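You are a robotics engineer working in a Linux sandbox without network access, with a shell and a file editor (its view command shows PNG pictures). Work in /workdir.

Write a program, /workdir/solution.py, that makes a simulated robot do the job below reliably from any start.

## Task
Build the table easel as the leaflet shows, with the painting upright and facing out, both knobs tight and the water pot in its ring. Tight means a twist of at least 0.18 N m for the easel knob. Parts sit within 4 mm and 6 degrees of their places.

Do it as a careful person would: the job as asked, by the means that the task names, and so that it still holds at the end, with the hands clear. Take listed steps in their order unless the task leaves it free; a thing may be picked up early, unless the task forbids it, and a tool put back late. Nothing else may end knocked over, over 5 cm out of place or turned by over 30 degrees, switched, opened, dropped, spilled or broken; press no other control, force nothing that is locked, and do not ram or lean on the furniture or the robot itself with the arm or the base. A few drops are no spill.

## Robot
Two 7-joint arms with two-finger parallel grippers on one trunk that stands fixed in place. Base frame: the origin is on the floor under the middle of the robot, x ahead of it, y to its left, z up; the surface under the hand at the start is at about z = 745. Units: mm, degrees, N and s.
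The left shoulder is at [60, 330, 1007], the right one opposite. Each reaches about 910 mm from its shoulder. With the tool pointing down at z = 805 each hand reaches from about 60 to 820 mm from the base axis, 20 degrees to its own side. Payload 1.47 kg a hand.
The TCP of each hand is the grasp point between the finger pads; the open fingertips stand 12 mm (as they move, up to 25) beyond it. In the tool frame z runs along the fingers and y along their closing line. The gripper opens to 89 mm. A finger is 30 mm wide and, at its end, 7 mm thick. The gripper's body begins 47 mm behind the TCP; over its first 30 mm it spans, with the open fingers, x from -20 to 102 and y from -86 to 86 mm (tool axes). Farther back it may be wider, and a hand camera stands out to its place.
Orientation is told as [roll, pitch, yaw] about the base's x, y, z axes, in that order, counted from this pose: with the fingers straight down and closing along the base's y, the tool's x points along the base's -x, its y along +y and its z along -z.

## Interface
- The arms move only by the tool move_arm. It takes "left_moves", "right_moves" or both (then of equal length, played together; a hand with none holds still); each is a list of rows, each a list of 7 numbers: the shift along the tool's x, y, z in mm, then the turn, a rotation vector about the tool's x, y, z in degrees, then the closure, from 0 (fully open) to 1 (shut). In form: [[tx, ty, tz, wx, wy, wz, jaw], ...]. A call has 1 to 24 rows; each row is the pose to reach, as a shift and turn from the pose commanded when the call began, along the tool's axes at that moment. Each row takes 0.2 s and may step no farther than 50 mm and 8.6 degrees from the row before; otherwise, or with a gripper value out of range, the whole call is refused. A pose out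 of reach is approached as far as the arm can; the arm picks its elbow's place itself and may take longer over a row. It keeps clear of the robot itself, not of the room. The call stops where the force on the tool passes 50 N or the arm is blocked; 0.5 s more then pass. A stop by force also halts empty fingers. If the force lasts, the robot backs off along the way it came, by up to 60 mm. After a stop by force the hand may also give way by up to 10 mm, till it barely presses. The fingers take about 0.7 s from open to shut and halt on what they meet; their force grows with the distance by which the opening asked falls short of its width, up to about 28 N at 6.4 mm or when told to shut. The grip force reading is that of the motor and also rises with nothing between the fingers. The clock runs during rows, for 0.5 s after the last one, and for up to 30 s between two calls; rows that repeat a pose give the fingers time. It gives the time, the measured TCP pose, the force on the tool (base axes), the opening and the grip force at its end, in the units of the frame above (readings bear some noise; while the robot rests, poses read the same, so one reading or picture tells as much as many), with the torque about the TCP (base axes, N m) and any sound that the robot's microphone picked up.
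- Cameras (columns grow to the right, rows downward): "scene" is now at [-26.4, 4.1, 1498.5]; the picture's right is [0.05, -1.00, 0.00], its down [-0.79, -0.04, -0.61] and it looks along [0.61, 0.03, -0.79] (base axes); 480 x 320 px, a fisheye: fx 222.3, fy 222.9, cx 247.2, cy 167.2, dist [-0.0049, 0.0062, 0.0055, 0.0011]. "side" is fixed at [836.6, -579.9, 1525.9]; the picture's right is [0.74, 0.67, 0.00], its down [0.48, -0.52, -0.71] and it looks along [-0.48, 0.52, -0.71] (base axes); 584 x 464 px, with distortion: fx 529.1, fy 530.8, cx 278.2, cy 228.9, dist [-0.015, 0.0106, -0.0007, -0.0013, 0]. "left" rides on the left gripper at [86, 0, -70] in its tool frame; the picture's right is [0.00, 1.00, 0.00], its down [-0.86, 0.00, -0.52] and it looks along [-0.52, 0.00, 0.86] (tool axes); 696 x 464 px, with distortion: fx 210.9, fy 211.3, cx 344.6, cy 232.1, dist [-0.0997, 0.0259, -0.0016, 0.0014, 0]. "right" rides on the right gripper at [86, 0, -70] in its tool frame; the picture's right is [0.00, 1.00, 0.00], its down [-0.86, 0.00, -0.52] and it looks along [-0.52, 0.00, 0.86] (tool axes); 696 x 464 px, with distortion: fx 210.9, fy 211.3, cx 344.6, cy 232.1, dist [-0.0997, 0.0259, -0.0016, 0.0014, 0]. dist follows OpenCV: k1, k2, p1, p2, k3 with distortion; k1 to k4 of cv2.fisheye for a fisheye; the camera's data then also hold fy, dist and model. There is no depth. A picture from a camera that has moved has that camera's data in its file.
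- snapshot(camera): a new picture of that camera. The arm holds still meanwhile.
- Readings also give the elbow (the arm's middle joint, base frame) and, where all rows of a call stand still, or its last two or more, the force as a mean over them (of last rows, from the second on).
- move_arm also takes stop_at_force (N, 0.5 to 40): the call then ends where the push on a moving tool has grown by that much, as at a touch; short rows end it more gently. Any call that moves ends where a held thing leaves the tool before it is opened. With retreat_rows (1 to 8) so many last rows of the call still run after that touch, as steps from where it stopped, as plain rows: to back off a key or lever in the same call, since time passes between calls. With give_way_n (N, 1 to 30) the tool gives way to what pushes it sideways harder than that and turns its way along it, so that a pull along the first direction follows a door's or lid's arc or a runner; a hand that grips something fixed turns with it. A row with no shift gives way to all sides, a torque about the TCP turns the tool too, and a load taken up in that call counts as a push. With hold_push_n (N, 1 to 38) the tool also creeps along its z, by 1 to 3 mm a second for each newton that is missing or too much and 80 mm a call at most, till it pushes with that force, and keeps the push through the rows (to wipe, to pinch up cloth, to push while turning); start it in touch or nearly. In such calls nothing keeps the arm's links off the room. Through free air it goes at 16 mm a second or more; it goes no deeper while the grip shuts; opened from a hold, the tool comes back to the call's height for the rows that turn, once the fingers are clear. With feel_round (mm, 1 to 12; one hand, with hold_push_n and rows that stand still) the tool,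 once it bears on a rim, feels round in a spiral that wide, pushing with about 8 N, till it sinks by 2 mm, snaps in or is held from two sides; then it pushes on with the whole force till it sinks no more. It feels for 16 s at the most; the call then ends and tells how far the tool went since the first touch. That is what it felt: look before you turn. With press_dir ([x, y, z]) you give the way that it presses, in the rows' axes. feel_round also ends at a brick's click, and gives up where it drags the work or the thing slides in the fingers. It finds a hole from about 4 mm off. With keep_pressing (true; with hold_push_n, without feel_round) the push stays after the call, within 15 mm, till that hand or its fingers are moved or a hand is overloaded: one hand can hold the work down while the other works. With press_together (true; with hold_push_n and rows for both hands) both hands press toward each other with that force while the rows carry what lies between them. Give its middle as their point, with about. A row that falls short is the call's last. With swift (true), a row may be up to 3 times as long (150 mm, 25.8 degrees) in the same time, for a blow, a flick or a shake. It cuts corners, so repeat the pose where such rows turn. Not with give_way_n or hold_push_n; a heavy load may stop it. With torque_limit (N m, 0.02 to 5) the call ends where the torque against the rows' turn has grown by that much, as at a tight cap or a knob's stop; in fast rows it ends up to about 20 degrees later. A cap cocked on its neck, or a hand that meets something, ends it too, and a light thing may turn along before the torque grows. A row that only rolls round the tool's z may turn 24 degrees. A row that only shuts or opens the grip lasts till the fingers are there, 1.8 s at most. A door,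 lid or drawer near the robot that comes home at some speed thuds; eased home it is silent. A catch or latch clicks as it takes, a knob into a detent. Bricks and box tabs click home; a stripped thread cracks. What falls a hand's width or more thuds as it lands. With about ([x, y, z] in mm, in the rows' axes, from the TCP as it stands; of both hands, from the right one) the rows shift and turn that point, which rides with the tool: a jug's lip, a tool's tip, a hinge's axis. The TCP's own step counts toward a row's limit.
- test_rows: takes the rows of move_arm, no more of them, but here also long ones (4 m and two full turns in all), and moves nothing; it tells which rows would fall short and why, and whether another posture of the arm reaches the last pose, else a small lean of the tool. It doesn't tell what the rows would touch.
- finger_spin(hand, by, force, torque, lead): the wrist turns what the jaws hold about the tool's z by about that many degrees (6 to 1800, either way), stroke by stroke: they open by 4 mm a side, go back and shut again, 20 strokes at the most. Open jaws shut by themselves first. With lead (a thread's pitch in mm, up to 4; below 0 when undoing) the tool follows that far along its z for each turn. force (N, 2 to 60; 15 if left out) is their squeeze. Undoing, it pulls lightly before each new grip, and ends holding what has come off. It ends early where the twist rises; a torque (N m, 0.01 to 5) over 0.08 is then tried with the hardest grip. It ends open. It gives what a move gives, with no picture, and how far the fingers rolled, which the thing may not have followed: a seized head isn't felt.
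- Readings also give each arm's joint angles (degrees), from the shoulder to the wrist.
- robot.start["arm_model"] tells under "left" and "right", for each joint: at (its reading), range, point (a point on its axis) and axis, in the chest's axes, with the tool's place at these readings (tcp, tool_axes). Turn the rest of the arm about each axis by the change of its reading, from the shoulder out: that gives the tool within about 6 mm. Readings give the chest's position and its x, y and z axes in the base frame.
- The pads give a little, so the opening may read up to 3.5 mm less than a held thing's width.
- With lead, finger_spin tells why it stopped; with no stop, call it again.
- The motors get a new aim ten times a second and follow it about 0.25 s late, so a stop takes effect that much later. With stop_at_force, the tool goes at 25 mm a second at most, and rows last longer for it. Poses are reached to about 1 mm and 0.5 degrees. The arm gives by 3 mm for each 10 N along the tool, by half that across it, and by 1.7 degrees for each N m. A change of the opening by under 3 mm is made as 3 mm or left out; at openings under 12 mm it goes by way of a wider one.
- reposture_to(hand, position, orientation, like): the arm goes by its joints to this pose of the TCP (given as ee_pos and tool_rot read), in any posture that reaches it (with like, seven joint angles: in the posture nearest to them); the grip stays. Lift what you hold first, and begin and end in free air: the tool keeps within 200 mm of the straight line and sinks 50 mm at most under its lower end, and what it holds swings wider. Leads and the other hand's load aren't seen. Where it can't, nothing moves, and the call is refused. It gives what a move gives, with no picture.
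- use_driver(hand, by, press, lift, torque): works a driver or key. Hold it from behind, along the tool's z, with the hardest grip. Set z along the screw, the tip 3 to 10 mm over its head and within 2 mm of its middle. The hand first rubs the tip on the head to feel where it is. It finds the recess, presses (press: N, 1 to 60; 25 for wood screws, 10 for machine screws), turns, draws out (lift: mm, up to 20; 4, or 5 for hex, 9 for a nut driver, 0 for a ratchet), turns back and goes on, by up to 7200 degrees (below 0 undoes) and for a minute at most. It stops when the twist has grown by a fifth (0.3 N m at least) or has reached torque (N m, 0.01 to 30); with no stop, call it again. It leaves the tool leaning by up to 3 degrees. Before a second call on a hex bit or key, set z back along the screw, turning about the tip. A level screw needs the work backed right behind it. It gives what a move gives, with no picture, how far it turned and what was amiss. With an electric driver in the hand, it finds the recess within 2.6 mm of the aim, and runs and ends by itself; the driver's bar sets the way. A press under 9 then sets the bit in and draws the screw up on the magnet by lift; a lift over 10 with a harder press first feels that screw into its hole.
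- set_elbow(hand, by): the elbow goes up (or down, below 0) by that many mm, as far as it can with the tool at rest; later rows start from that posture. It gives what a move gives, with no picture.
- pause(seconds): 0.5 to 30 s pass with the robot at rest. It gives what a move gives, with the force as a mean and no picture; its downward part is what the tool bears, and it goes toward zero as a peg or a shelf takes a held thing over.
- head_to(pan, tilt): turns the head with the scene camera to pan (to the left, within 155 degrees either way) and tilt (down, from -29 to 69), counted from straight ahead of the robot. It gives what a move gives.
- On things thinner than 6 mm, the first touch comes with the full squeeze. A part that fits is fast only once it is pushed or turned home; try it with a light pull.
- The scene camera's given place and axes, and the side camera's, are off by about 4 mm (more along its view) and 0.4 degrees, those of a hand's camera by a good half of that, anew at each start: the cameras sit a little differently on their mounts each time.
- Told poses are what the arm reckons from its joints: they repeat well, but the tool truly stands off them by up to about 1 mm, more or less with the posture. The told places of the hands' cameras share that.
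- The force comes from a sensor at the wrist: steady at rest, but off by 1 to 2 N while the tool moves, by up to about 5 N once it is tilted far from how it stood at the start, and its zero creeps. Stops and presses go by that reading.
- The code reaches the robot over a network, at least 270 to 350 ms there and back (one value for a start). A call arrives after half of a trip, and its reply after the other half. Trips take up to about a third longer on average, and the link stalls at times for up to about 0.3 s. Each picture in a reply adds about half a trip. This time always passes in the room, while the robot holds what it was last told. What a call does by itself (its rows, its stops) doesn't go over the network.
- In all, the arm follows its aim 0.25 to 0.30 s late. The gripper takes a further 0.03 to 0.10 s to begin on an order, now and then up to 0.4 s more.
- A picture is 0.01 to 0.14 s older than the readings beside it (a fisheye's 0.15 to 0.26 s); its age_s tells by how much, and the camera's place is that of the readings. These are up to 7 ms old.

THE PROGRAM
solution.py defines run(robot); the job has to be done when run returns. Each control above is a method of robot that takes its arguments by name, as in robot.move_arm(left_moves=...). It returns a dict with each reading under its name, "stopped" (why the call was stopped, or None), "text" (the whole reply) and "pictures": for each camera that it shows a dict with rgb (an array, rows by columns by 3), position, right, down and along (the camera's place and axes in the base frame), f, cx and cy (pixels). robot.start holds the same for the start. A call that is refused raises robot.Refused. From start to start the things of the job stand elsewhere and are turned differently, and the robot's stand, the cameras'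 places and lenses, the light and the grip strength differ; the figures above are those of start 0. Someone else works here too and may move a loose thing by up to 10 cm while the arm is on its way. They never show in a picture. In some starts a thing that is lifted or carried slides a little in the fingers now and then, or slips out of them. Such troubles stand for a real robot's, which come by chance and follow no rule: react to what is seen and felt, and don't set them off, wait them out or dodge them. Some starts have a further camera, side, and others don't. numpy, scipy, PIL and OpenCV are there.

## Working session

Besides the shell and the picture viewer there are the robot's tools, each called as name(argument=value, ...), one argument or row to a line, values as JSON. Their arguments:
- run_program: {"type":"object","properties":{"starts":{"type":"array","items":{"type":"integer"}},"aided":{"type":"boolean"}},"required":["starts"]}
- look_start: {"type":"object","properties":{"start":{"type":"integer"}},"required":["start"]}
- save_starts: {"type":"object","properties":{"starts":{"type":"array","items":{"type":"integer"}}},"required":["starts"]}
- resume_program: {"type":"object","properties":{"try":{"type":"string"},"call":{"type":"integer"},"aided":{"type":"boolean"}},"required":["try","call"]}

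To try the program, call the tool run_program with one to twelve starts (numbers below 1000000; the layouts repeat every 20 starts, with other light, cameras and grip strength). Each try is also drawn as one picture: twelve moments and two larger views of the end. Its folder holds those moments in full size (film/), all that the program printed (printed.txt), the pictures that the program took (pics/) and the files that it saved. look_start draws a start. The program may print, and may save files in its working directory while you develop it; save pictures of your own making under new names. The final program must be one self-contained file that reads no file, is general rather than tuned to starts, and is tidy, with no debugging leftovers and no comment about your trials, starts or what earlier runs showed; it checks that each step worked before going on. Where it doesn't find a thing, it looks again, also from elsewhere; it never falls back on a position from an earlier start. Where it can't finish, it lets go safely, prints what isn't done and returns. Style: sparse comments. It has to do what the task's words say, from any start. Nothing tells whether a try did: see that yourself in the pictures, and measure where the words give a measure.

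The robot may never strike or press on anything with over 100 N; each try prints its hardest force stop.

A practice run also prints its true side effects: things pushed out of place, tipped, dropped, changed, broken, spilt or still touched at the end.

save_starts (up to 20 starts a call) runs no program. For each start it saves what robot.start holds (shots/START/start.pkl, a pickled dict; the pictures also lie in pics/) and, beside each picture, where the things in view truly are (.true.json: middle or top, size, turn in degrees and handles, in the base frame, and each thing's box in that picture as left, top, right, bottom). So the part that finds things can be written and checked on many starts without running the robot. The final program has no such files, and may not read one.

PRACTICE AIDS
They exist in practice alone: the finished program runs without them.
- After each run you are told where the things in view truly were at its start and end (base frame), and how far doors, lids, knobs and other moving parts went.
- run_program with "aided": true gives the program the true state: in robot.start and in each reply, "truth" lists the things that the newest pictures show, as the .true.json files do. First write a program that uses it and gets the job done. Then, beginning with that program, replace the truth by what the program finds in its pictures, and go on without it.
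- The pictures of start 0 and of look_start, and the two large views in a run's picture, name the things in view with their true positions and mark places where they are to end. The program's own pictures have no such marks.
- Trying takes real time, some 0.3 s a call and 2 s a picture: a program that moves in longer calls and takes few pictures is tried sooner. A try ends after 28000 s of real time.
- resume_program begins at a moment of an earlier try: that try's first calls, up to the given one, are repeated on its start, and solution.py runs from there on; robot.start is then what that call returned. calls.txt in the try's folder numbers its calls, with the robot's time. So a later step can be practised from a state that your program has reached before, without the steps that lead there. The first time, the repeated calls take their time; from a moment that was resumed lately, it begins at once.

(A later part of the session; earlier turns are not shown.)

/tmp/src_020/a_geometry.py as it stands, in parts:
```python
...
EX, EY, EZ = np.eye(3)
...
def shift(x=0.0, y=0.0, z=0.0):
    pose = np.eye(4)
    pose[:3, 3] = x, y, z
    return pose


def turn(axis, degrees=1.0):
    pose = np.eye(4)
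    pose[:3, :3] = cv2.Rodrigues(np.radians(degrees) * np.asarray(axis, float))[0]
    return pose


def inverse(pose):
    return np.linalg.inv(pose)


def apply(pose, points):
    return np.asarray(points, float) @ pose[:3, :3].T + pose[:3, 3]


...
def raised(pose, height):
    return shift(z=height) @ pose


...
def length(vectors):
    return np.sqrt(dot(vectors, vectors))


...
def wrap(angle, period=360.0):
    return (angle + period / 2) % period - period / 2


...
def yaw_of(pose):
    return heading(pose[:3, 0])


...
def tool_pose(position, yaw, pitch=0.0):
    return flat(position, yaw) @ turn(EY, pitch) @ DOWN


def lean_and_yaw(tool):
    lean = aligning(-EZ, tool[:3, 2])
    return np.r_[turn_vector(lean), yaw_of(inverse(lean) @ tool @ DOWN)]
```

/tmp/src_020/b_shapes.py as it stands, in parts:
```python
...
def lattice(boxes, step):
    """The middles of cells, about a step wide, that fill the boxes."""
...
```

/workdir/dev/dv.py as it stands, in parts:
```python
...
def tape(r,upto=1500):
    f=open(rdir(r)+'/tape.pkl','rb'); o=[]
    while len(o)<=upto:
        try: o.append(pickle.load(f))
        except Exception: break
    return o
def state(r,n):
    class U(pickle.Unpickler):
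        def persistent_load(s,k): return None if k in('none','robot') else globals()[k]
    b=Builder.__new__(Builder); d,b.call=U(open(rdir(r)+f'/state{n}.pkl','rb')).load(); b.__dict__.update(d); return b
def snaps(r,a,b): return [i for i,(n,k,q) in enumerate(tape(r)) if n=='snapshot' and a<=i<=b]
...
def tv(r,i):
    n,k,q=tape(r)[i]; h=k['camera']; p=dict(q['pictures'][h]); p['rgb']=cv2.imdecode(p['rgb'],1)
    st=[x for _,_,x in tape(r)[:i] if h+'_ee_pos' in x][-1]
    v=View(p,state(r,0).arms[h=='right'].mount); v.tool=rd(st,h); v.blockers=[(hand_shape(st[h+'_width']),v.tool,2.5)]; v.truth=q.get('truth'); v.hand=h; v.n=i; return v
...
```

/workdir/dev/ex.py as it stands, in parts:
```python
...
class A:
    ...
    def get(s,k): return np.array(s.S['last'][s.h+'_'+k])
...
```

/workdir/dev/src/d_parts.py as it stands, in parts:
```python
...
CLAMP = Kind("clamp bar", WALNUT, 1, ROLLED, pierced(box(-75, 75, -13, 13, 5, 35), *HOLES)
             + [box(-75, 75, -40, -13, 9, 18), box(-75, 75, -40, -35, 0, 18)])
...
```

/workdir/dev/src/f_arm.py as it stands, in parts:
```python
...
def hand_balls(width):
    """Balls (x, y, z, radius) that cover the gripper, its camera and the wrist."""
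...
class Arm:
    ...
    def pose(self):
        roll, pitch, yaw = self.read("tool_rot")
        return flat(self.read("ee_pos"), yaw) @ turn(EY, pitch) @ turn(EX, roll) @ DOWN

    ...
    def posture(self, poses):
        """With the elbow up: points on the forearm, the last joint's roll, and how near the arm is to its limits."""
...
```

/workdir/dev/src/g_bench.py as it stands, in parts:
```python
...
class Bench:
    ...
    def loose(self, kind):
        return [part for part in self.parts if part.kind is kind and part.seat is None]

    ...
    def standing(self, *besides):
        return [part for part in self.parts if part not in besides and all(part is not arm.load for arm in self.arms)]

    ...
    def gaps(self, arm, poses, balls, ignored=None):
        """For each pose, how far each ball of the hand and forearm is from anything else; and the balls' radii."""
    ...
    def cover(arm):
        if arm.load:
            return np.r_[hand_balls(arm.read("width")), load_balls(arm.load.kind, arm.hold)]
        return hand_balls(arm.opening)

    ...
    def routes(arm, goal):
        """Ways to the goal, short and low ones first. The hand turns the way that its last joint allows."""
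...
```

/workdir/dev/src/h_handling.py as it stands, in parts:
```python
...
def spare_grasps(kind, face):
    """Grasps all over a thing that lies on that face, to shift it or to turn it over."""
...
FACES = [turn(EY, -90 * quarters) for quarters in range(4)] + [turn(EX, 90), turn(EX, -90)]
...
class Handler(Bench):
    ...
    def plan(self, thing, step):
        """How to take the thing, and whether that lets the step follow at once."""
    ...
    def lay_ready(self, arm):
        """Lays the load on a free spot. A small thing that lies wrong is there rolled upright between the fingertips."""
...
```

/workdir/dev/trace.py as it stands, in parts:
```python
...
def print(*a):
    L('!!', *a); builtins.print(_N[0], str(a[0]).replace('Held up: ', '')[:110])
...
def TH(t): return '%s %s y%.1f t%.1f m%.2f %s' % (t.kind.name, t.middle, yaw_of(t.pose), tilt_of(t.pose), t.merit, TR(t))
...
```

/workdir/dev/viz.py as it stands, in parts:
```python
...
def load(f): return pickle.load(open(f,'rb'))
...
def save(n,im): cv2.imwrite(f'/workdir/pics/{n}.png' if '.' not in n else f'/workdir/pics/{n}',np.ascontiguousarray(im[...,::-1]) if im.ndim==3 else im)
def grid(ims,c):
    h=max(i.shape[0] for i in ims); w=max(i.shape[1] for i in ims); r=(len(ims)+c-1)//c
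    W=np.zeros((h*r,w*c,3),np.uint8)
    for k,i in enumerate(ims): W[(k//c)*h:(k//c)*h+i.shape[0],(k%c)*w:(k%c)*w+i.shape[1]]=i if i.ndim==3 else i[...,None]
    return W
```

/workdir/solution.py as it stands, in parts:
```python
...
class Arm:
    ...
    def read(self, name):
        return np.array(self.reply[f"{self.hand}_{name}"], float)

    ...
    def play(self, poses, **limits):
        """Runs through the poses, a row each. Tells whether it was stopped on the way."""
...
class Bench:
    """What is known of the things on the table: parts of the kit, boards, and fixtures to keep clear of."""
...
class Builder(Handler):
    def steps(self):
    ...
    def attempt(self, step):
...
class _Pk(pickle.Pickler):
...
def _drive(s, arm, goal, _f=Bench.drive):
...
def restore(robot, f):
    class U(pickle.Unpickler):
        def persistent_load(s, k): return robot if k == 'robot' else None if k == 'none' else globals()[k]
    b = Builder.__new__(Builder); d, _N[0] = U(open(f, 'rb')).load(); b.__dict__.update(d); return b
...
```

```bash
cd /workdir; ./lg 23_96 285 410 | cut -c1-170 | uniq | head -60; ./lg 23_83 250 280 | cut -c1-170
```

```text
285 LOCATE [-0.4 -0.2 -1.7] knob [643.1 -346.7 755.9] y-144.6 t0 m0.71 TRUE d[-0.9 -0.7 -1.1] y-143 t0
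285 PLAN 0 right g0 [0 0 0 155.4] True
286 r 4 [643.4 -347 839.6] [0.1 0 155.5] w 48.4 
288 r 1 [642.9 -346.3 830.1] [0.1 0 156] w 48.4 
289 r 12 {5} [642.8 -346.4 774.1] [0.2 0 156] w 48.4 
290 r 1 [642.6 -346.5 774.9] [0.2 0 156] w 27.5 
292 r 4 [642.6 -346.9 818.8] [0.1 0 156] w 27.5 
293 HELD 0.86/0.40 TRUE d[-1.1 -1.1 -2.3] y-143 t0
294 r 18 [606 -296.9 888] [0.1 0.1 -169.8] w 0 stopped in row 6 (right hand): the held thing left the tool; the commanded pose is now the measured one
295 r paus 0 {'second': 0.5} [606.4 -296.7 888] [0 0.1 -170] w 0 
295 !! Held up: the knob slipped out of the fingers.
295 PLAN 0.7 right g0 [0 -0.1 0 175] True
296 r 4 [565.5 -325.1 929.9] [-0.1 -0.1 174.9] w 0 
297 r 1 [565.7 -325.2 930.1] [-0.1 -0.2 175] w 88.9 
299 r 4 [631 -244.1 930.3] [0 0.1 174.8] w 88.9 
301 r 4 [641.6 -345.1 930.3] [-0.1 0.1 175] w 88.9 
302 LOCATE [0 0 0] knob [606.8 -296.6 765.5] y10 t0.1 m0.00 TRUE d[146.8 154.4 6.5] y-159 t86
302 !! Held up: the knob is no longer where it was.
303 r 14 [249.6 -530 1060.5] [-0.1 0 -179.8] w 88.9 
304 l 6 [346.3 374.9 1044.4] [-0.1 -0.3 179.9] w 88.9 
306 l 4 [475.8 413.8 1044.5] [-0.1 -0.3 179.9] w 88.9 
308 l 10 [535.9 105.9 1044] [0 0 180] w 88.9 
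310 l 8 [274.4 154.5 1044.8] [0 0.1 180] w 88.9 
312 l 12 [249.9 528.2 1060.6] [0 0 180] w 88.9 
313 l set_ 0 {'hand': 'left', 'by': 300} [250 528.1 1060.2] [0 0 180] w 88.9 
314 r 6 [255.2 -384.9 1045] [0 -0.2 -179.8] w 88.9 
316 r 10 [554.6 -395.6 1045.2] [-0.1 0 -179.9] w 88.9 
318 r 8 [494.8 -175.6 1044.2] [0.1 0.1 179.9] w 88.9 
320 r 6 [315.1 -115 1044.8] [0 0.1 -180] w 88.9 
321 STOCK knob [460.2 -451.7 757.8] y113 t90.4 m0.43 TRUE d[0.2 -0.7 -1.2] y-159 t86
321 STOCK knob [703.6 -34 806.7] y59.7 t26.5 m0.27 TRUE d[-130.4 307 49.7] y-166 t180
321 PLAN 122.8 right g9 [8.7 -0.9 0 -155.5] False
322 r 14 [656 -0.8 971.8] [-0.2 -0.1 -155.5] w 88.9 
324 r 2 [640.4 -63.1 971.1] [0.1 0.1 -155.4] w 88.9 
326 r 4 [677.5 -144.5 971.9] [0 0.1 -155.4] w 88.9 
327 LOCATE [0 0 0] knob [703.6 -34 806.7] y-168.2 t26.5 m0.00 TRUE d[-130.4 307 49.7] y-166 t180
327 !! Held up: the knob is no longer where it was.
328 r 18 [249.2 -529.7 1060.3] [0.2 0.2 179.8] w 88.9 
329 r set_ 0 {'hand': 'right', 'by': 300} [250 -529.5 1060.1] [0.3 0 179.8] w 88.9 
330 l 10 [434.3 287.1 1044.9] [0 0 180] w 88.9 
332 l 4 [565.1 324 1045.8] [0 0.1 180] w 88.9 
334 l 10 [625.1 14 1045] [0 0 180] w 88.9 
336 l 8 [365.1 64.2 1044.7] [0 0.1 180] w 88.9 
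338 l 14 [250.2 529.1 1060] [0 0.1 180] w 88.9 
339 r 8 [345.9 -294.5 1045.1] [0.1 -0.3 179.9] w 88.9 
341 r 10 [644.1 -304.9 1046.5] [0 0 -179.9] w 88.9 
343 r 8 [586.2 -86.9 1043.5] [0.1 0 179.9] w 88.9 
345 r 6 [405.3 -23.1 1045.6] [0 0 -179.9] w 88.9 
346 STOCK knob [460.2 -451.7 757.8] y113 t90.4 m0.43 TRUE d[0.2 -0.7 -1.2] y-159 t86
346 STOCK knob [834.8 -342.2 754.3] y180 t180 m0.78 TRUE d[0.8 -1.2 -2.7] y-166 t180
346 PLAN 0 right g0 [0.3 0.1 0 98.1] False
347 r 18 [410.2 -458.6 922.5] [0 -0.3 98] w 88.9 
349 r 4 [503.8 -414.9 921.4] [-0.1 -0.3 98] w 88.9 
350 LOCATE [-0.3 0 0.1] knob [459.9 -451.8 757.9] y-80.8 t90 m0.54 TRUE d[-0.1 -0.8 -1.1] y-159 t86
350 PLAN 0.1 right g0 [0 0 0 99.5] False
351 r 4 [461.4 -452 843.4] [-0.1 0.2 99.6] w 48.8 
353 r 1 [459.4 -452.7 833] [0.3 -0.1 99.1] w 48.8 
354 r 11 {5} [459 -452.4 777.7] [0.3 -0.1 99.1] w 48.8 
355 r 1 [459 -452.3 777.9] [0.3 -0.1 99.1] w 27.9 
357 r 4 [459.6 -452.7 823.1] [0.3 -0.1 99.1] w 27.9 
250 r 1 [550.4 -205.9 854.9] [0.1 0.1 -89.6] w 45.6 
251 r 11 {5} [550.5 -206.4 800.3] [0.1 0.1 -89.6] w 45.6 
252 r 1 [550.7 -206.4 800.3] [0.1 0.1 -90] w 26 
254 r 6 [550.3 -206 867.8] [0.1 0.1 -90.1] w 26 
255 HELD 0.71/0.75 TRUE d[-0.2 -0.8 -0.9] y-90 t0
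256 r 7 [629.5 -115.5 1025] [0 -0.2 -98.6] w 26 
256 DROP clamp bar [616.1 -113.5 997.3]
257 r 4 [629.4 -115.5 1024.7] [0 -0.2 -98.6] w 31.2 
258 r 1 [629.5 -115.6 1024.7] [0 -0.2 -98.6] w 0 
258 !! Held up: the clamp bar slipped out of the fingers.
258 PLAN 0.1 right g0 [-0.2 0 0 -98.6] True
259 r 4 [641.9 -156.4 936.3] [0.1 -0.2 -98.6] w 0 
260 r 1 [641.7 -156.2 935.8] [0 -0.2 -98.6] w 88.8 
262 r 4 [564.8 -86.2 935.5] [0.1 -0.2 -98.6] w 88.8 
264 r 4 [667.2 -82.4 935.8] [-0.1 -0.2 -98.6] w 88.8 
265 LOCATE [83.5 -24.3 -12.5] clamp bar [699.7 -137.9 758.2] y-82.1 t152.8 m0.57 TRUE d[0.7 -0.9 -1.8] y-82 t149
265 PLAN 125.9 right g10.4 [11.7 28.4 0 94.3] False
266 r 24 [664.9 -99.8 924.6] [-0.3 -0.2 107.2] w 88.8 
267 r 2 [664.4 -102.1 923.1] [-0.2 -0.1 94.2] w 88.8 
269 r 4 [656.7 -179.6 922.8] [-0.2 -0.2 94.3] w 88.8 
271 r 4 [601.4 -108.5 923.5] [-0.3 -0.1 94.2] w 88.8 
272 LOCATE [0.3 0.2 -0.8] clamp bar [700 -137.7 757.4] y-82 t153.1 m0.63 TRUE d[1 -0.7 -2.6] y-82 t149
272 PLAN 125.9 right g10.4 [11.7 28.2 0 94.4] False
272 !! Held up: no hand can get at the clamp bar.
272 PLAN 125.9 right g10.4 [11.7 28.2 0 94.4] False
273 r 4 [704.7 -88.2 922.9] [0 -0.1 94.2] w 88.8 
275 r 4 [725 -190.3 922.5] [-0.1 -0.2 94.2] w 88.8 
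277 r 4 [640.3 -132.1 922.1] [-0.2 0 94.2] w 88.8 
278 LOCATE [-0.1 0 0.8] clamp bar [699.9 -137.7 758.2] y-82.1 t152.2 m0.55 TRUE d[0.9 -0.7 -1.8] y-82 t149
278 PLAN 125.9 right g10.4 [-19.1 24.7 0 -78.4] False
278 !! Held up: no hand can get at the clamp bar.
278 PLAN 125.9 right g10.4 [-19.1 24.7 0 -78.4] False
279 r 24 [658.3 -163.7 923.3] [0.1 -0.2 -115.8] w 88.8 
280 r 6 [663 -170.6 923] [-0.1 -0.1 -78.1] w 88.8 
```

```bash
cd /workdir/dev; python3 - <<'E'
from dv import *
r='23_99'
for i in snaps(r,480,535):
    T=tape(r)[i][2].get('truth') or []
    print(i,[(t['name'][-5:],t['centre']) for t in T if t['name'].endswith(('painting','base'))])
save('ov',grid([tv(r,i).rgb for i in (514,518,520,522)],2))
E
```

```text
486 [(' base', [407.0, 51.0, 759.0]), ('nting', [417.0, 53.0, 867.0])]
488 [(' base', [407.0, 51.0, 759.0]), ('nting', [417.0, 53.0, 867.0])]
492 [(' base', [407.0, 51.0, 759.0]), ('nting', [417.0, 53.0, 867.0])]
494 [(' base', [407.0, 51.0, 759.0]), ('nting', [417.0, 53.0, 867.0])]
496 [(' base', [407.0, 51.0, 759.0]), ('nting', [417.0, 53.0, 867.0])]
500 [(' base', [407.0, 51.0, 759.0]), ('nting', [417.0, 53.0, 867.0])]
502 [(' base', [407.0, 51.0, 759.0]), ('nting', [417.0, 53.0, 867.0])]
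508 [(' base', [407.0, 51.0, 759.0]), ('nting', [417.0, 53.0, 867.0])]
510 [(' base', [407.0, 51.0, 759.0]), ('nting', [417.0, 53.0, 867.0])]
512 [(' base', [407.0, 51.0, 759.0]), ('nting', [417.0, 53.0, 867.0])]
514 [(' base', [407.0, 51.0, 759.0]), ('nting', [417.0, 53.0, 867.0])]
518 [(' base', [407.0, 51.0, 759.0]), ('nting', [417.0, 53.0, 867.0])]
520 [(' base', [407.0, 52.0, 759.0]), ('nting', [414.0, 59.0, 867.0])]
522 [(' base', [407.0, 52.0, 759.0]), ('nting', [414.0, 59.0, 867.0])]
529 [(' base', [407.0, 52.0, 759.0]), ('nting', [414.0, 59.0, 867.0])]
531 [(' base', [407.0, 52.0, 759.0]), ('nting', [414.0, 59.0, 867.0])]
534 [(' base', [407.0, 52.0, 759.0]), ('nting', [414.0, 59.0, 867.0])]
```

View /workdir/pics/ov.png

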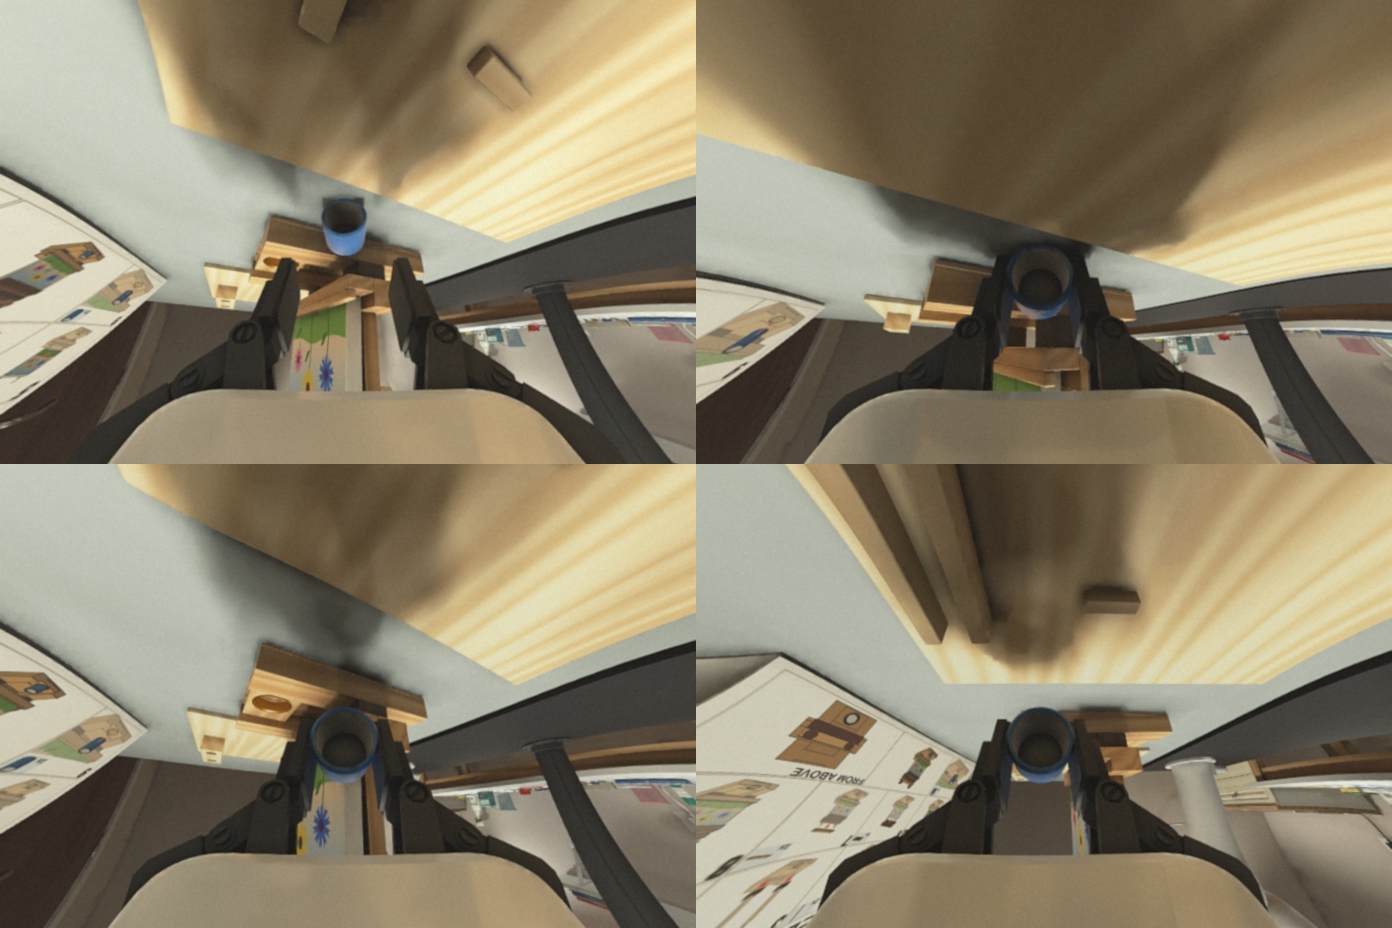

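```bash
cd /workdir/dev; python3 - <<'E'
from dv import *
save('ov',grid([tv('23_83',265).rgb,tv('23_83',272).rgb,tv('23_96',342).rgb,tv('23_96',snaps('23_96',380,410)[-1]).rgb],2))
E
cd ..; ./lg 23_96 357 410 | cut -c1-170 | uniq | grep -v -E "^[0-9]+ l " | head -60
```

```text
357 r 4 [459.6 -452.7 823.1] [0.3 -0.1 99.1] w 27.9 
358 HELD 0.66/0.41 TRUE d[-0.6 -0.3 -0.9] y-160 t87
359 r 5 [473.5 -438.4 826] [0.3 0 131] w 27.9 
359 DROP knob [473.1 -438.1 806]
360 r 4 [473.3 -438.3 825.7] [0.3 -0.1 131.4] w 32.8 
361 r 1 [473.3 -438.3 825.7] [0.3 -0.1 131.4] w 0 
361 !! Held up: the knob slipped out of the fingers.
361 PLAN 0 right g0 [-0.1 0.3 0 131.4] False
362 r 4 [422.5 -430.5 932.5] [0.2 0 131.4] w 0 
363 r 1 [422.7 -430.6 932.4] [0.3 -0.1 131.4] w 88.9 
365 r 4 [526.7 -416.2 931.9] [0.4 -0.1 131.5] w 88.9 
367 r 4 [463.3 -497.1 932.5] [0.1 -0.1 131.4] w 88.9 
368 LOCATE [0 0 0] knob [472.9 -438 767] y23 t90.1 m0.00 TRUE d[-42.1 164 8] y-44 t90
368 !! Held up: the knob is no longer where it was.
369 r 8 [249.5 -530 1060.4] [0 0 179.9] w 88.9 
380 r 6 [299.8 -339.6 1044.8] [0.1 -0.1 180] w 88.9 
382 r 10 [600.1 -350.5 1045.4] [-0.1 0 -180] w 88.9 
384 r 8 [540 -130.1 1045.4] [0 0.1 180] w 88.9 
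386 r 6 [360 -70.6 1045.5] [-0.1 0.2 179.9] w 88.9 
387 STOCK knob [834.8 -342.2 754.3] y180 t180 m0.78 TRUE d[0.8 -1.2 -2.7] y-166 t180
387 STOCK knob [516.7 -598.5 762.7] y-38.4 t90 m0.47 TRUE d[1.7 3.5 3.7] y-44 t90
387 PLAN 6.9 right g1.6 [7.5 -13 0 30] False
388 r 24 [715.4 -264.5 940.9] [0.1 0.2 36.3] w 88.9 
389 r 2 [746.6 -288.1 919.8] [0.1 0 30.1] w 88.9 
390 r 24 [250.5 -530 1060.8] [0 0 179.7] w 88.9 
391 r 24 [746.1 -288.1 918.7] [0 0.4 29.9] w 88.9 
392 LOCATE [2.9 0.2 -2.3] knob [837.7 -342 752] y-7.5 t180 m0.59 TRUE d[3.7 -1 -5] y-166 t180
392 PLAN 12 right g1.6 [5.7 -13.9 0 -157.5] False
393 r 24 [249.8 -530.6 1058.7] [-0.1 0.2 -179.8] w 39.2 
394 r 20 [817.5 -351.1 833.8] [-0.1 14.8 -157.4] w 39.2 
395 !! Held up: the knob hasd.
395 PLAN 13.5 right g1.6 [5.7 -13.9 0 -157.5] False
396 r 4 [734.9 -389.1 914.7] [-0.1 0 -157.8] w 39.2 
397 LOCATE [-4.9 0.2 4.2] knob [833.4 -342 755.3] y-152 t180 m0.75 TRUE d[-0.6 -1 -1.7] y-166 t180
397 PLAN 7 right g1.6 [7 -13.2 0 -152] False
398 r 4 [813.2 -353 837.8] [0.2 15 -151.5] w 39.2 
400 r 1 [815.8 -352.2 828.5] [0.1 15 -151.5] w 39.2 
401 r 12 {5} [828.1 -345.5 775.5] [0.1 14.9 -152] w 39.2 
402 r 1 [828.2 -345.4 775.6] [0.1 15 -152] w 27.9 
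404 r 4 [827.4 -344.7 820.3] [0.1 14.9 -152] w 27.9 
405 HELD 0.56/0.46 TRUE d[-1.3 -0.9 -0.8] y-166 t180
405 !! Held up: there is no free way for the right hand.
405 !! Stopped, as there is no free way for the right hand Not in place: water pot, knob, knob.
406 r 19 {3} [828.5 -345.1 775.4] [0.1 14.9 -152] w 27.9 TOUCH
407 r 1 [828.6 -344.8 775.4] [0.1 15 -152] w 40 
408 r 3 [827.3 -345.1 819.1] [0.1 14.9 -152] w 40 
409 r 20 [249.5 -531 1059.7] [0.1 0.2 -179.9] w 40 
409 END cpu 138 305 MB
```

View /workdir/pics/ov.png

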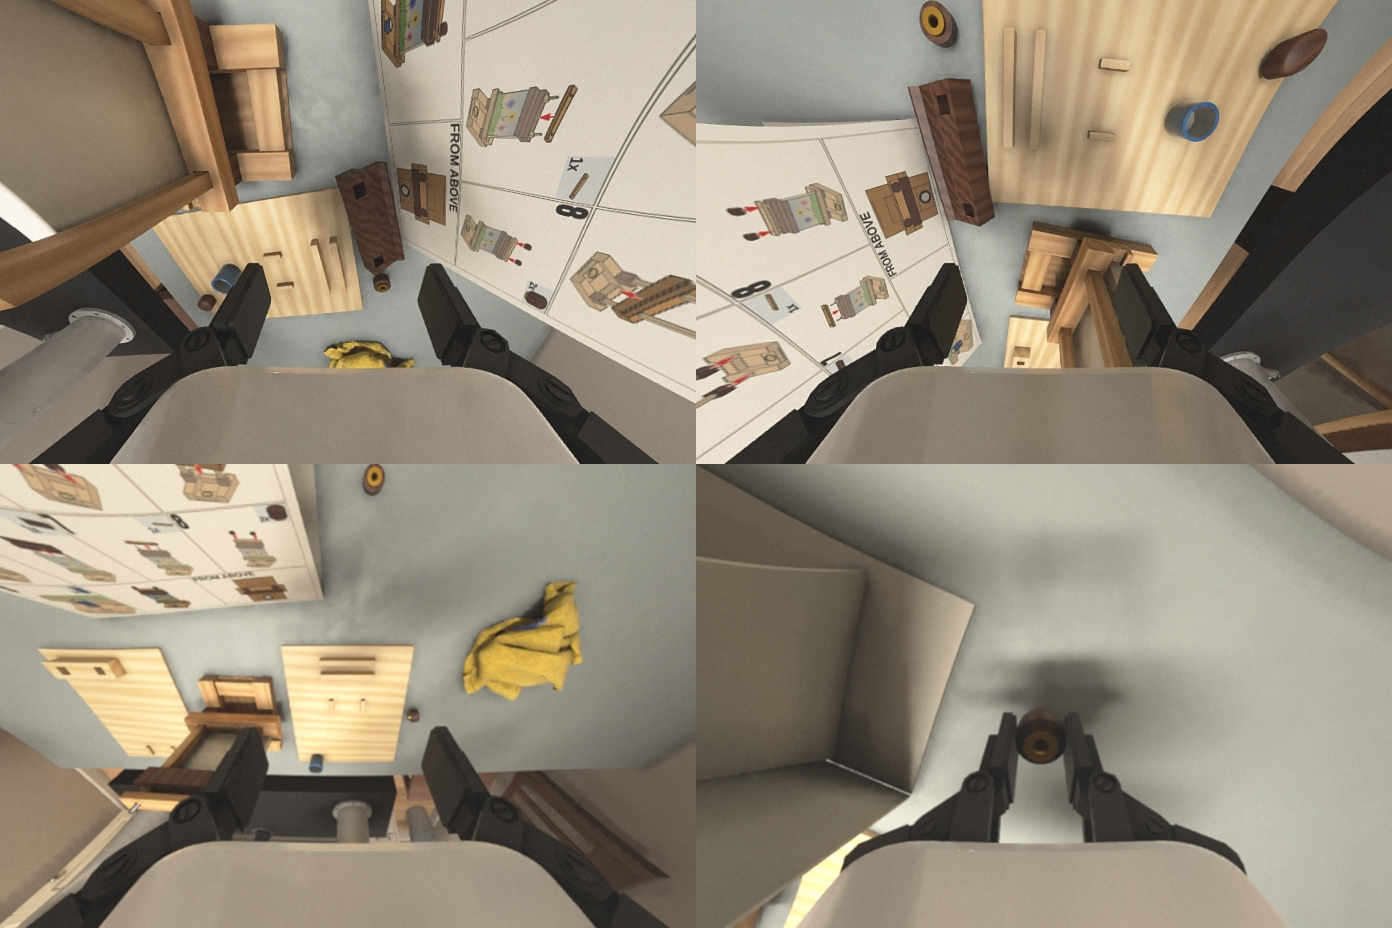

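```bash
cd /workdir/dev; cat > rs.py <<'E'
import sys,pickle,cv2,warnings,os; warnings.simplefilter('ignore')
r=sys.argv[1]; a,b=r.split('_'); d=f'/workdir/runs/{int(a):03d}_start{b}'; CALL=int(sys.argv[2])
LOGFILE='/dev/null'
exec(open(d+'/solution.py').read())
step=max(n for n in range(11) if os.path.exists(d+f'/state{n}.pkl') and restore(None,d+f'/state{n}.pkl') and _N[0]<=CALL)
f=open(d+'/tape.pkl','rb'); N=[-1]
def nxt():
    n,k,q=pickle.load(f); N[0]+=1
    for p in q['pictures'].values(): p['rgb']=cv2.imdecode(p['rgb'],1)
    return n,q
class R(Spy):
    class Refused(Exception): pass
    start=nxt()[1]
    def __init__(s): pass
    def __getattr__(s,name):
        def call(**k):
            n,q=nxt(); assert n==name,(n,name,N); return q
        return call
B=restore(R(),d+f'/state{step}.pkl')
while N[0]<_N[0]: pickle.load(f); N[0]+=1
drops=[int(l.split()[0][1:]) for l in open(d+'/log.txt') if '] DROP' in l]
_d=_drive.__defaults__[0]
def drive(s,arm,goal):
    if arm.load and (N[0]+1 in drops or N[0]+2 in drops) and not any(0<=N[0]-x<4 for x in drops):
        while N[0]-1 not in drops: arm.reply=nxt()[1]
        arm.aim=arm.pose; arm.play([arm.aim])
    return _d(s,arm,goal)
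Bench.drive=drive
st=restore(None,d+'/state0.pkl').steps()[step]
while N[0]<CALL:
    try: B.attempt(st)
    except Mishap as m: builtins.print(N,m)
_Pk(open(d+f'/state{CALL}.pkl','wb')).dump((B.__dict__,N[0]))
E
python3 rs.py 23_83 272; python3 rs.py 23_96 405
```

```text
[258] the clamp bar slipped out of the fingers
[272] no hand can get at the clamp bar
[295] the knob slipped out of the fingers
[302] the knob is no longer where it was
[327] the knob is no longer where it was
[361] the knob slipped out of the fingers
[368] the knob is no longer where it was
[395] the knob has moved
[405] there is no free way for the right hand
```

```bash
cd /workdir/dev; python3 - <<'E'
from dv import *
b=state('23_83',272); t=b.loose(CLAMP)[0]; step=state('23_83',0).steps()[6]
print([ (apply(inverse(f.pose),apply(t.pose,lattice([CLAMP.bounds],80)))) for f in b.fixtures[:1]])
g=Bench.gaps
for d in (0,2,4,6,8,10):
    Bench.gaps=lambda *a,**k:(g(*a,**k)[0]+d,g(*a,**k)[1])
    r=b.plan(t,step); print(d,r[0],r[2].width,r[2].opening,r[2].cost,r[4])
Bench.gaps=g
face=int(np.argmax([f[2,:3]@t.pose[2,:3] for f in FACES])); print(face,len(spare_grasps(CLAMP,face)),{(round(x.width),round(x.pose[0,3]/20)) for x in spare_grasps(CLAMP,face)})
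fx=b.fixtures; b.fixtures=[]; r=b.plan(t,step); print('nofix',r[0],r[2].width)
for run in glob.glob('/workdir/runs/02[23]*/state0.pkl'):
    r=run.split('/')[-2].replace('start','')[1:]; s=state(r,0); tape.cache_clear()
    u=[u for _,_,q in tape(r,50) for u in q.get('truth') or [] if 'leaflet' in u['name']][0]
    print(r,u['size'],apply(inverse(s.fixtures[0].pose),u['centre']),round(wrap(u['yaw']-yaw_of(s.fixtures[0].pose)),1),end=' | ')
b=state('23_96',405); a=b.arms[1]
def drive(s,arm,goal):
    print('\ngoal',goal[:3,3],lean_and_yaw(goal),arm.wound_up,s.gaps(arm,np.array([arm.aim,goal]),s.cover(arm))[0].min(1),arm.posture(np.array([arm.aim,goal]))[2],arm.roll)
    print(np.sort([arm.posture(p)[2][:,:2].max() for p in s.routes(arm,goal)])[:20]); raise SystemExit
Bench.drive=drive
b.lay_ready(a)
E
```

```text
[array([[133.42,  -3.58,  33.1 ],
       [208.19,  -0.74,  27.92]])]
0 125.91177692115255 52.848214285714285 72.84821428571428 10.357520722599403 False
2 125.91177692115255 52.848214285714285 72.84821428571428 10.357520722599403 False
4 125.91177692115255 52.848214285714285 72.84821428571428 10.357520722599403 False
6 125.91177692115255 52.848214285714285 72.84821428571428 10.357520722599403 False
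8 125.91177692115255 52.848214285714285 72.84821428571428 10.357520722599403 False
10 125.91177692115255 52.848214285714285 72.84821428571428 10.357520722599403 False
2 188 {(53, 1), (53, -2), (53, -1), (53, 4), (53, -3), (53, 0), (53, 3), (53, -4), (53, 2)}
nofix 125.91177692115255 52.848214285714285
23_83 [420.0, 193.0, 265.0] [  2.34 162.28 -21.91] 0.5 | 22_66 [420.0, 193.0, 265.0] [  8.57 161.27 -20.01] 1.0 | 23_82 [420.0, 193.0, 265.0] [  2.32 161.37 -20.2 ] -0.5 | 22_78 [420.0, 193.0, 265.0] [  4.87 161.37 -20.2 ] 1.0 | 23_99 [420.0, 193.0, 265.0] [ -4.16 160.42 -18.4 ] 0.5 | 22_61 [420.0, 193.0, 265.0] [ 10.08 160.82 -19.17] 0.0 | 22_73 [420.0, 193.0, 265.0] [  6.55 162.37 -22.08] 0.5 | 23_80 [420.0, 193.0, 265.0] [-10.68 161.04 -19.58] 0.0 | 22_65 [420.0, 193.0, 265.0] [ 10.2  161.54 -20.51] -0.5 | 22_72 [420.0, 193.0, 265.0] [  1.32 161.32 -20.11] 0.5 | 23_87 [420.0, 193.0, 265.0] [ -2.54 160.85 -19.21] 1.5 | 23_90 [420.0, 193.0, 265.0] [ 15.37 162.38 -22.09] 0.5 | 22_74 [420.0, 193.0, 265.0] [ 11.72 161.49 -20.41] 0.0 | 23_96 [420.0, 193.0, 265.0] [  1.28 161.84 -21.09] -0.5 | 22_75 [420.0, 193.0, 265.0] [  4.83 162.31 -21.97] 0.0 | 23_88 [420.0, 193.0, 265.0] [  3.87 161.37 -20.19] 0.0 | 
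goal [392.54 130.9  834.63] [ -0. -15.   0. 180.] False [ 2.29 47.25] [[0.94 0.   0.   0.   0.  ]
 [0.   0.   0.   0.   0.  ]] -25.2
[0.55 0.67 0.68 0.69 0.72 0.72 0.73 0.73 0.75 0.76 0.78 0.79 0.8  0.8  0.8  0.8  0.8  0.81 0.82 0.82]
```

```bash
cd /workdir/dev; python3 - <<'E'
from dv import *
import collections
b=state('23_83',272); t=b.loose(CLAMP)[0]; step=state('23_83',0).steps()[6]; a=b.arms[1]
o=[]
for g in spare_grasps(CLAMP,2):
    tool=t.pose@g.pose; W=np.array([tool@shift(z=-k) for k in (0,12,30,65)]+[raised(tool,45)]); balls=hand_balls(g.opening)
    gp,ra=b.gaps(a,W,balls,t); i,j=np.unravel_index(gp.argmin(),gp.shape)
    o.append((round(gp.min(),1),int(i),int(j),apply(W[i],balls[min(j,len(balls)-1),:3]).round().tolist(),a.posture(W)[2].max(0).round(1).tolist(),round(g.cost)))
for x in sorted(o)[::-1][:8]: print(x)
print([(TH.kind.name if isinstance(TH.kind,Kind) else 'o',TH.pose[:3,3].round()) for TH in b.standing(t) if length(TH.pose[:3,3]-t.middle)<150])
b=state('23_96',405); a=b.arms[1]; goal=tool_pose([392.5,130.9,834.6],180,15); balls=b.cover(a); ends=np.array([a.aim,goal]); at=b.gaps(a,ends,balls)[0].min(1); o=[]
for k,p in enumerate(b.routes(a,goal)):
    g=b.gaps(a,p,balls)[0].min(1); w=(at-2+.15*length(p[:,None,:3,3]-ends[:,:3,3])).min(1)
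    o.append((round(a.posture(p)[2][:,:2].max(),2),round((g-np.minimum(w,4)).min()),k))
print([x for x in o if x[1]>=0][:20], [x for x in o if x[0]<1][:20], apply(inverse(b.fixtures[0].pose@turn(EX,-62)),a.aim[:3,3]))
E
```

```text
(np.float64(-16.2), 0, 3, [747.0, -186.0, 748.0], [1.0, 0.0, 0.0, 0.0, 0.0], 12)
(np.float64(-16.4), 0, 0, [736.0, -201.0, 732.0], [1.0, 0.0, 0.0, 0.0, 0.0], 13)
(np.float64(-17.5), 0, 0, [741.0, -203.0, 731.0], [1.0, 0.0, 0.0, 0.0, 0.0], 12)
(np.float64(-17.6), 0, 3, [742.0, -185.0, 748.0], [1.0, 0.0, 0.0, 0.0, 0.0], 13)
(np.float64(-17.8), 0, 21, [746.0, -188.0, 750.0], [1.0, 0.0, 0.0, 0.0, 0.0], 13)
(np.float64(-17.8), 0, 10, [746.0, -188.0, 750.0], [1.0, 0.0, 0.0, 0.0, 0.0], 13)
(np.float64(-18.1), 0, 17, [744.0, -183.0, 743.0], [1.0, 0.0, 0.0, 0.0, 0.0], 12)
(np.float64(-18.1), 0, 3, [744.0, -183.0, 743.0], [1.0, 0.0, 0.0, 0.0, 0.0], 12)
[('o', array([ 627., -205.,  751.])), ('knob', array([ 704., -256.,  769.]))]
[(np.float64(1.0), 2, 177), (np.float64(1.0), 2, 192), (np.float64(1.0), 3, 358), (np.float64(1.0), 6, 361)] [(np.float64(0.55), -72, 0), (np.float64(0.96), -71, 1), (np.float64(0.96), -64, 2), (np.float64(0.96), -71, 3), (np.float64(0.96), -88, 4), (np.float64(0.96), -86, 5), (np.float64(0.96), -60, 6), (np.float64(0.96), -51, 7), (np.float64(0.96), -74, 8), (np.float64(0.96), -47, 9), (np.float64(0.96), -114, 10), (np.float64(0.96), -50, 11), (np.float64(0.96), -92, 12), (np.float64(0.96), -40, 13), (np.float64(0.85), -32, 133), (np.float64(0.83), -53, 136), (np.float64(0.84), -36, 145), (np.float64(0.73), -26, 149), (np.float64(0.99), -49, 152), (np.float64(0.72), -61, 154)] [291.68 132.71  74.93]
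```

```bash
cd /workdir
./lg 23_82 500 610 | cut -c1-150 | grep -v -E "^[0-9]+ [lr] " | head -50; echo; ./lg 23_82 300 320 | cut -c1-150;  echo; ./lg 23_80 300 325 m | cut -c1-150
```

```text
502 HELD 0.47/0.25 TRUE d[0.2 0.8 -1.6] y-170 t90
505 HELD 0.30/0.25 TRUE d[0.8 -1.2 -1.2] y40 t78
507 HELD 0.35/0.25 TRUE d[1.1 -0.8 -2.1] y40 t78
509 HELD 0.35/0.25 TRUE d[1.1 -1.4 -1.5] y40 t78
509 BASE True [0.3 -0.1 -0][0 0 -0.1] 0.83 338 TRUE d[0.6 -0.2 0.4] y82 t0
509 STUDS [-54.7 15] [53.3 18] 0.00 0 0.53 30
534 !! Held up: the knob does not go in.
536 HELD 0.29/0.25 TRUE d[0.5 -1.3 -2.7] y40 t78
538 HELD 0.37/0.25 TRUE d[0.9 -0.9 -2.9] y40 t78
540 HELD 0.35/0.25 TRUE d[1.3 -1.3 -2.7] y40 t78
540 BASE True [-0.1 -0.2 0][0 0 0.1] 0.83 338 TRUE d[0.8 -0.3 0.4] y82 t0
540 STUDS [-54.7 15] [54 18.5] 0.00 0 0.48 30
565 !! Held up: the knob does not go in.
567 HELD 0.41/0.25 TRUE d[1.1 -0.9 -2.3] y63 t77
571 PLAN 0.6 left g0 [0 0 0 -180] True
577 LOCATE [1.5 2 0.4] knob [400 182.6 765.9] y149.9 t90 m0.74 TRUE d[0 0.6 -1.1] y60 t86
577 PLAN 0.5 left g0 [0 0 0 150.4] False
585 HELD 0.63/0.71 TRUE d[-0.4 0.5 -0.8] y60 t86
587 HELD 0.87/0.71 TRUE d[-0.4 -0.4 -0.8] y149 t86
595 PLAN 0.6 left g0 [0 0 0 180] True
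599 LOCATE [0 2.3 -0.2] knob [398.5 182.9 765.3] y-119.6 t0 m0.81 TRUE d[-0.5 0.9 0.3] y150 t0
599 PLAN 0.6 left g0 [0 0 0 -104.6] True
607 HELD 0.79/0.49 TRUE d[0.3 1.1 0.7] y150 t0
610 HELD 0.78/0.49 TRUE d[0.9 1.1 1.2] y-23 t0

300 r 24 [454.9 -360.6 939] [-0.1 -0.1 114.2] w 88.8 
301 r 4 [438.6 -417.6 922.2] [0 -0.3 89.8] w 88.8 
303 r 4 [538.7 -389.2 922.7] [0 -0.2 89.9] w 88.4 
304 LOCATE [-0.1 0.5 -0.8] knob [489.2 -417.4 757] y-120.2 t0 m0.75 TRUE d[0.2 -0.4 0] y159 t0
304 PLAN 0 right g0 [0 0 0 89.8] True
305 r 4 [489.1 -417 841] [0.1 0 89.9] w 48.7 
307 r 1 [489.1 -417.4 830.3] [0.1 0 89.8] w 48.3 
308 r 12 {5} [488.9 -417.6 775.2] [0.1 0 89.8] w 48.3 
309 r 1 [488.8 -417.5 775.3] [0.1 0 89.8] w 0 
310 r 1 [488.8 -417.5 775.3] [0.1 0 89.8] w 48.1 
311 r 4 [489.1 -417.6 839.9] [0.1 0 89.8] w 48.1 
311 !! Held up: the fingers missed the knob.
311 PLAN 0 right g0 [0 0 0 180] True
312 r 14 [451.2 -449.6 922.8] [0.1 0.3 180] w 48.1 
314 r 4 [507.6 -363 922.1] [0.2 0.1 179.8] w 48.1 
315 LOCATE [-92.5 -28.9 -5.7] knob [396.5 -446.3 751.6] y56 t0 m0.85 TRUE d[-3.5 -0.3 -5.4] y161 t0
315 PLAN 1.3 right g0 [0 0 0 -94] True
316 r 14 [425 -486.9 915.8] [0 0 -93.8] w 48.1 
318 r 4 [343.1 -423.1 946.6] [0.1 -0.1 -94] w 48.1 
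319 LOCATE [3.7 -0.7 4.4] knob [400.3 -447 755.9] y8.2 t0 m0.82 TRUE d[0.3 -1 -1.1] y161 t0
319 PLAN 1 right g0 [0 0 0 113.2] True
320 r 24 [399.8 -447.5 838.7] [-0.1 0.1 112.9] w 48.1 

302 HELD 0.76/0.75 TRUE d[0 0.4 0.7] y86 t8
304 HELD SLID [-0.6 -0.9 -4.9][-0.8 -0.1 -0.7] 0.66/0.75 TRUE d[0.6 0.5 0.8] y176 t1
306 HELD 0.72/0.75 TRUE d[0.6 0.5 1.8] y176 t1
308 HELD 0.66/0.75 TRUE d[0.4 0.8 1.3] y177 t1
308 BASE True [1.4 0.8 0][0 0 -0.2] 0.76 102 TRUE d[0.7 -0.2 0.9] y176 t0
308 STUDS [55.6 14.3] [-53.8 10.8] 0.06 12 0.59 54
310 l 10 {2.5} [438.7 -27.1 1030.1] [0.6 24.9 178.4] w 26 
311 l 10 {6} [440.3 -27.4 1006.6] [0.7 25.5 177.3] w 26 TOUCH
312 l 24 {4.0} [440.1 -27.9 1006.7] [0.7 25.4 177.2] w 26 TOUCH
313 !! Held up: the clamp bar does not come to rest on its seat.
315 HELD SLID [4.9 0.2 -0.9][-0.3 -8.5 0.3] 0.74/0.75 TRUE d[0.3 0.2 -0.5] y176 t8
317 HELD 0.79/0.75 TRUE d[0.6 1 -0.9] y176 t8
319 HELD 0.75/0.75 TRUE d[0.1 0.8 -0.4] y175 t1
319 BASE True [0.6 0.2 0][0 0 -0.1] 0.79 101 TRUE d[0.1 -0.4 0.9] y176 t0
319 STUDS [55.6 14.3] [-54.1 13.6] 0.26 14 0.61 47
321 l 10 {2.5} [435.7 -26.8 1031.1] [1.2 33.7 176.7] w 26 
322 l 10 {6} [436.3 -27.1 983.3] [1.2 33.7 176.7] w 26 
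323 l 15 {4.0} [435.8 -27.5 972.1] [1.2 33.7 176.6] w 26 TOUCH
```

```bash
cd /workdir; ./lg 23_90 248 330 m | cut -c1-150 | grep -v PLAN | head -40; echo; ./lg 23_90 610 680 | cut -c1-150 | grep -E "LOC|STOCK|!!"; grep -h "STOCK water" runs/023_start90/log.txt | head -1; ./lg 23_90 368 385 | cut -c1-150 | grep -E "LOC|!!";  ./lg 23_83 128 145 m| cut -c1-150 | grep -v PLAN; ./lg 23_87 245 265 m| cut -c1-150 | grep -v PLAN; ./lg 23_88 285 303 m| cut -c1-150 | grep -v PLAN
```

```text
250 HELD 0.59/0.67 TRUE d[0.3 -0.7 -1] y-94 t0
251 DROP head rail [323.4 325.5 829.4]
253 !! Held up: the head rail slipped out of the fingers.
260 LOCATE [1.7 -1.1 -1.2] head rail [325.1 324.4 757.3] y-92 t0 m0.55 TRUE d[0.1 -0.6 -0.7] y-92 t0
264 r 12 {5} [324.6 322.2 787] [0 12 -92] w 44.1 TOUCH
266 !! Held up: the fingers missed the head rail.
271 LOCATE [-0.3 2.1 -1.4] head rail [324.7 326.5 755.7] y88.1 t180 m0.62 TRUE d[-0.3 0.5 -2.3] y-92 t0
275 r 11 {5} [324.7 306.3 783.4] [0 -14.9 88.1] w 44.1 TOUCH
279 HELD 0.71/0.68 TRUE d[0.2 -1 -1.7] y-93 t0
284 r set_ 0 {'hand': 'right', 'by': 300} [249.7 -529.8 1058.4] [-0.1 0 179.9] w 23.9 
286 r paus 0 {'second': 0.5} [581.2 -42.8 896.6] [-15.3 71.2 -76.3] w 0 
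286 !! Held up: the head rail slipped out of the fingers.
294 LOCATE [-59.9 18.9 -59.6] head rail [506.7 -0.6 769.3] y84.7 t11.9 m0.70 TRUE d[-0.3 -0.6 -0.7] y85 t10
301 LOCATE [0 0 0.2] head rail [506.8 -0.6 769.6] y84.5 t167.5 m0.71 TRUE d[-0.2 -0.6 -0.4] y85 t10
306 r 11 {5} [507.9 -23.2 790.5] [8.5 -23.4 82.3] w 44.1 
310 HELD 0.63/0.56 TRUE d[0.1 -1 -0.7] y84 t10
312 r paus 0 {'second': 0.5} [680.5 -145.3 889.9] [-55.1 19.7 -165] w 0 
312 !! Held up: the head rail slipped out of the fingers.
320 LOCATE [1.7 44.5 -49.9] head rail [670.3 -79.6 749.4] y11.6 t0 m0.80 TRUE d[-0.7 -0.6 -0.6] y-168 t0
327 LOCATE [0 -0.1 -1.1] head rail [670.4 -79.7 748.4] y11.5 t0 m0.57 TRUE d[-0.6 -0.7 -1.6] y-168 t0

620 LOCATE [0 0 0] water pot [356 -138 773.3] y165 t1.5 m0.00 TRUE d[6 1 2.3] y48 t0
620 !! Held up: the water pot is no longer where it was.
638 STOCK water pot [350.1 -139.7 769.1] y172.4 t180 m0.19 TRUE d[0.1 -0.7 -1.9] y48 t0
646 LOCATE [0 0 0] water pot [350.1 -139.7 769.1] y-82.6 t180 m0.00 TRUE d[0.1 -0.7 -1.9] y48 t0
646 !! Held up: the water pot is no longer where it was.
663 STOCK water pot [348.8 -140.8 767.1] y172.4 t173.3 m0.23 TRUE d[-1.2 -1.8 -3.9] y48 t0
669 LOCATE [1.2 1.1 1.2] water pot [349.9 -139.7 768.4] y-15.7 t0 m0.25 TRUE d[-0.1 -0.7 -2.6] y48 t0
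[46 105s] STOCK water pot [ 356.  -138.   773.3] y0.0 t1.5 m0.26 TRUE d[ 1.  -1.   2.3] y48.0 t0
372 LOCATE [-0.3 0.5 -1.1] knob [376.7 -309.5 754.6] y62 t0 m0.61 TRUE d[-0.3 -0.5 -2.4] y68 t0
377 !! Held up: the knob hasd.
381 LOCATE [-0.1 0.5 2.4] knob [376.7 -308.9 757.4] y107.3 t0 m0.65 TRUE d[-0.3 0.1 0.4] y68 t0
131 LOCATE [-0.2 -0.1 1.8] riser [505.1 409.2 761.8] y-65.1 t13.5 m0.68 TRUE d[0.1 -0.8 0.8] y23 t14
135 l 11 {5} [505.8 414 786] [-6.3 -10.4 -66.3] w 52 TOUCH
137 !! Held up: the fingers missed the riser.
142 LOCATE [40 36.9 -5.6] riser [545.2 446.1 756.1] y24.3 t0 m0.82 TRUE d[0.2 -0.9 0.1] y24 t0
249 LOCATE [-0.2 0.2 -0.3] clamp bar [581.5 -260.6 771.9] y-90.1 t0 m0.81 TRUE d[0.5 -0.6 -1.1] y-90 t0
253 r 12 {5} [595 -259.7 799] [-0.1 -0.1 -90.3] w 46.1 
257 !! Held up: the fingers missed the clamp bar.
262 LOCATE [0 -30.4 -0.2] clamp bar [582 -291.1 771.8] y-90.3 t0 m0.78 TRUE d[1 -1.1 -1.2] y-90 t0
285 r set_ 0 {'hand': 'right', 'by': 300} [250.8 -530.9 1059.5] [-0.1 -0.2 -179.7] w 88.8 
289 LOCATE [-0.8 -0.6 0.1] knob [291.8 -338.5 756.8] y-94.4 t0 m0.73 TRUE d[0.8 -0.5 -0.2] y11 t0
293 l 11 {5} [291.3 -337.8 776.2] [0.2 0.2 176] w 48.3 
296 !! Held up: the fingers missed the knob.
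301 LOCATE [-5.8 -80.8 -2.4] knob [286.1 -418.8 755.7] y1.9 t0 m0.76 TRUE d[2.1 -1.8 -1.3] y11 t0
```

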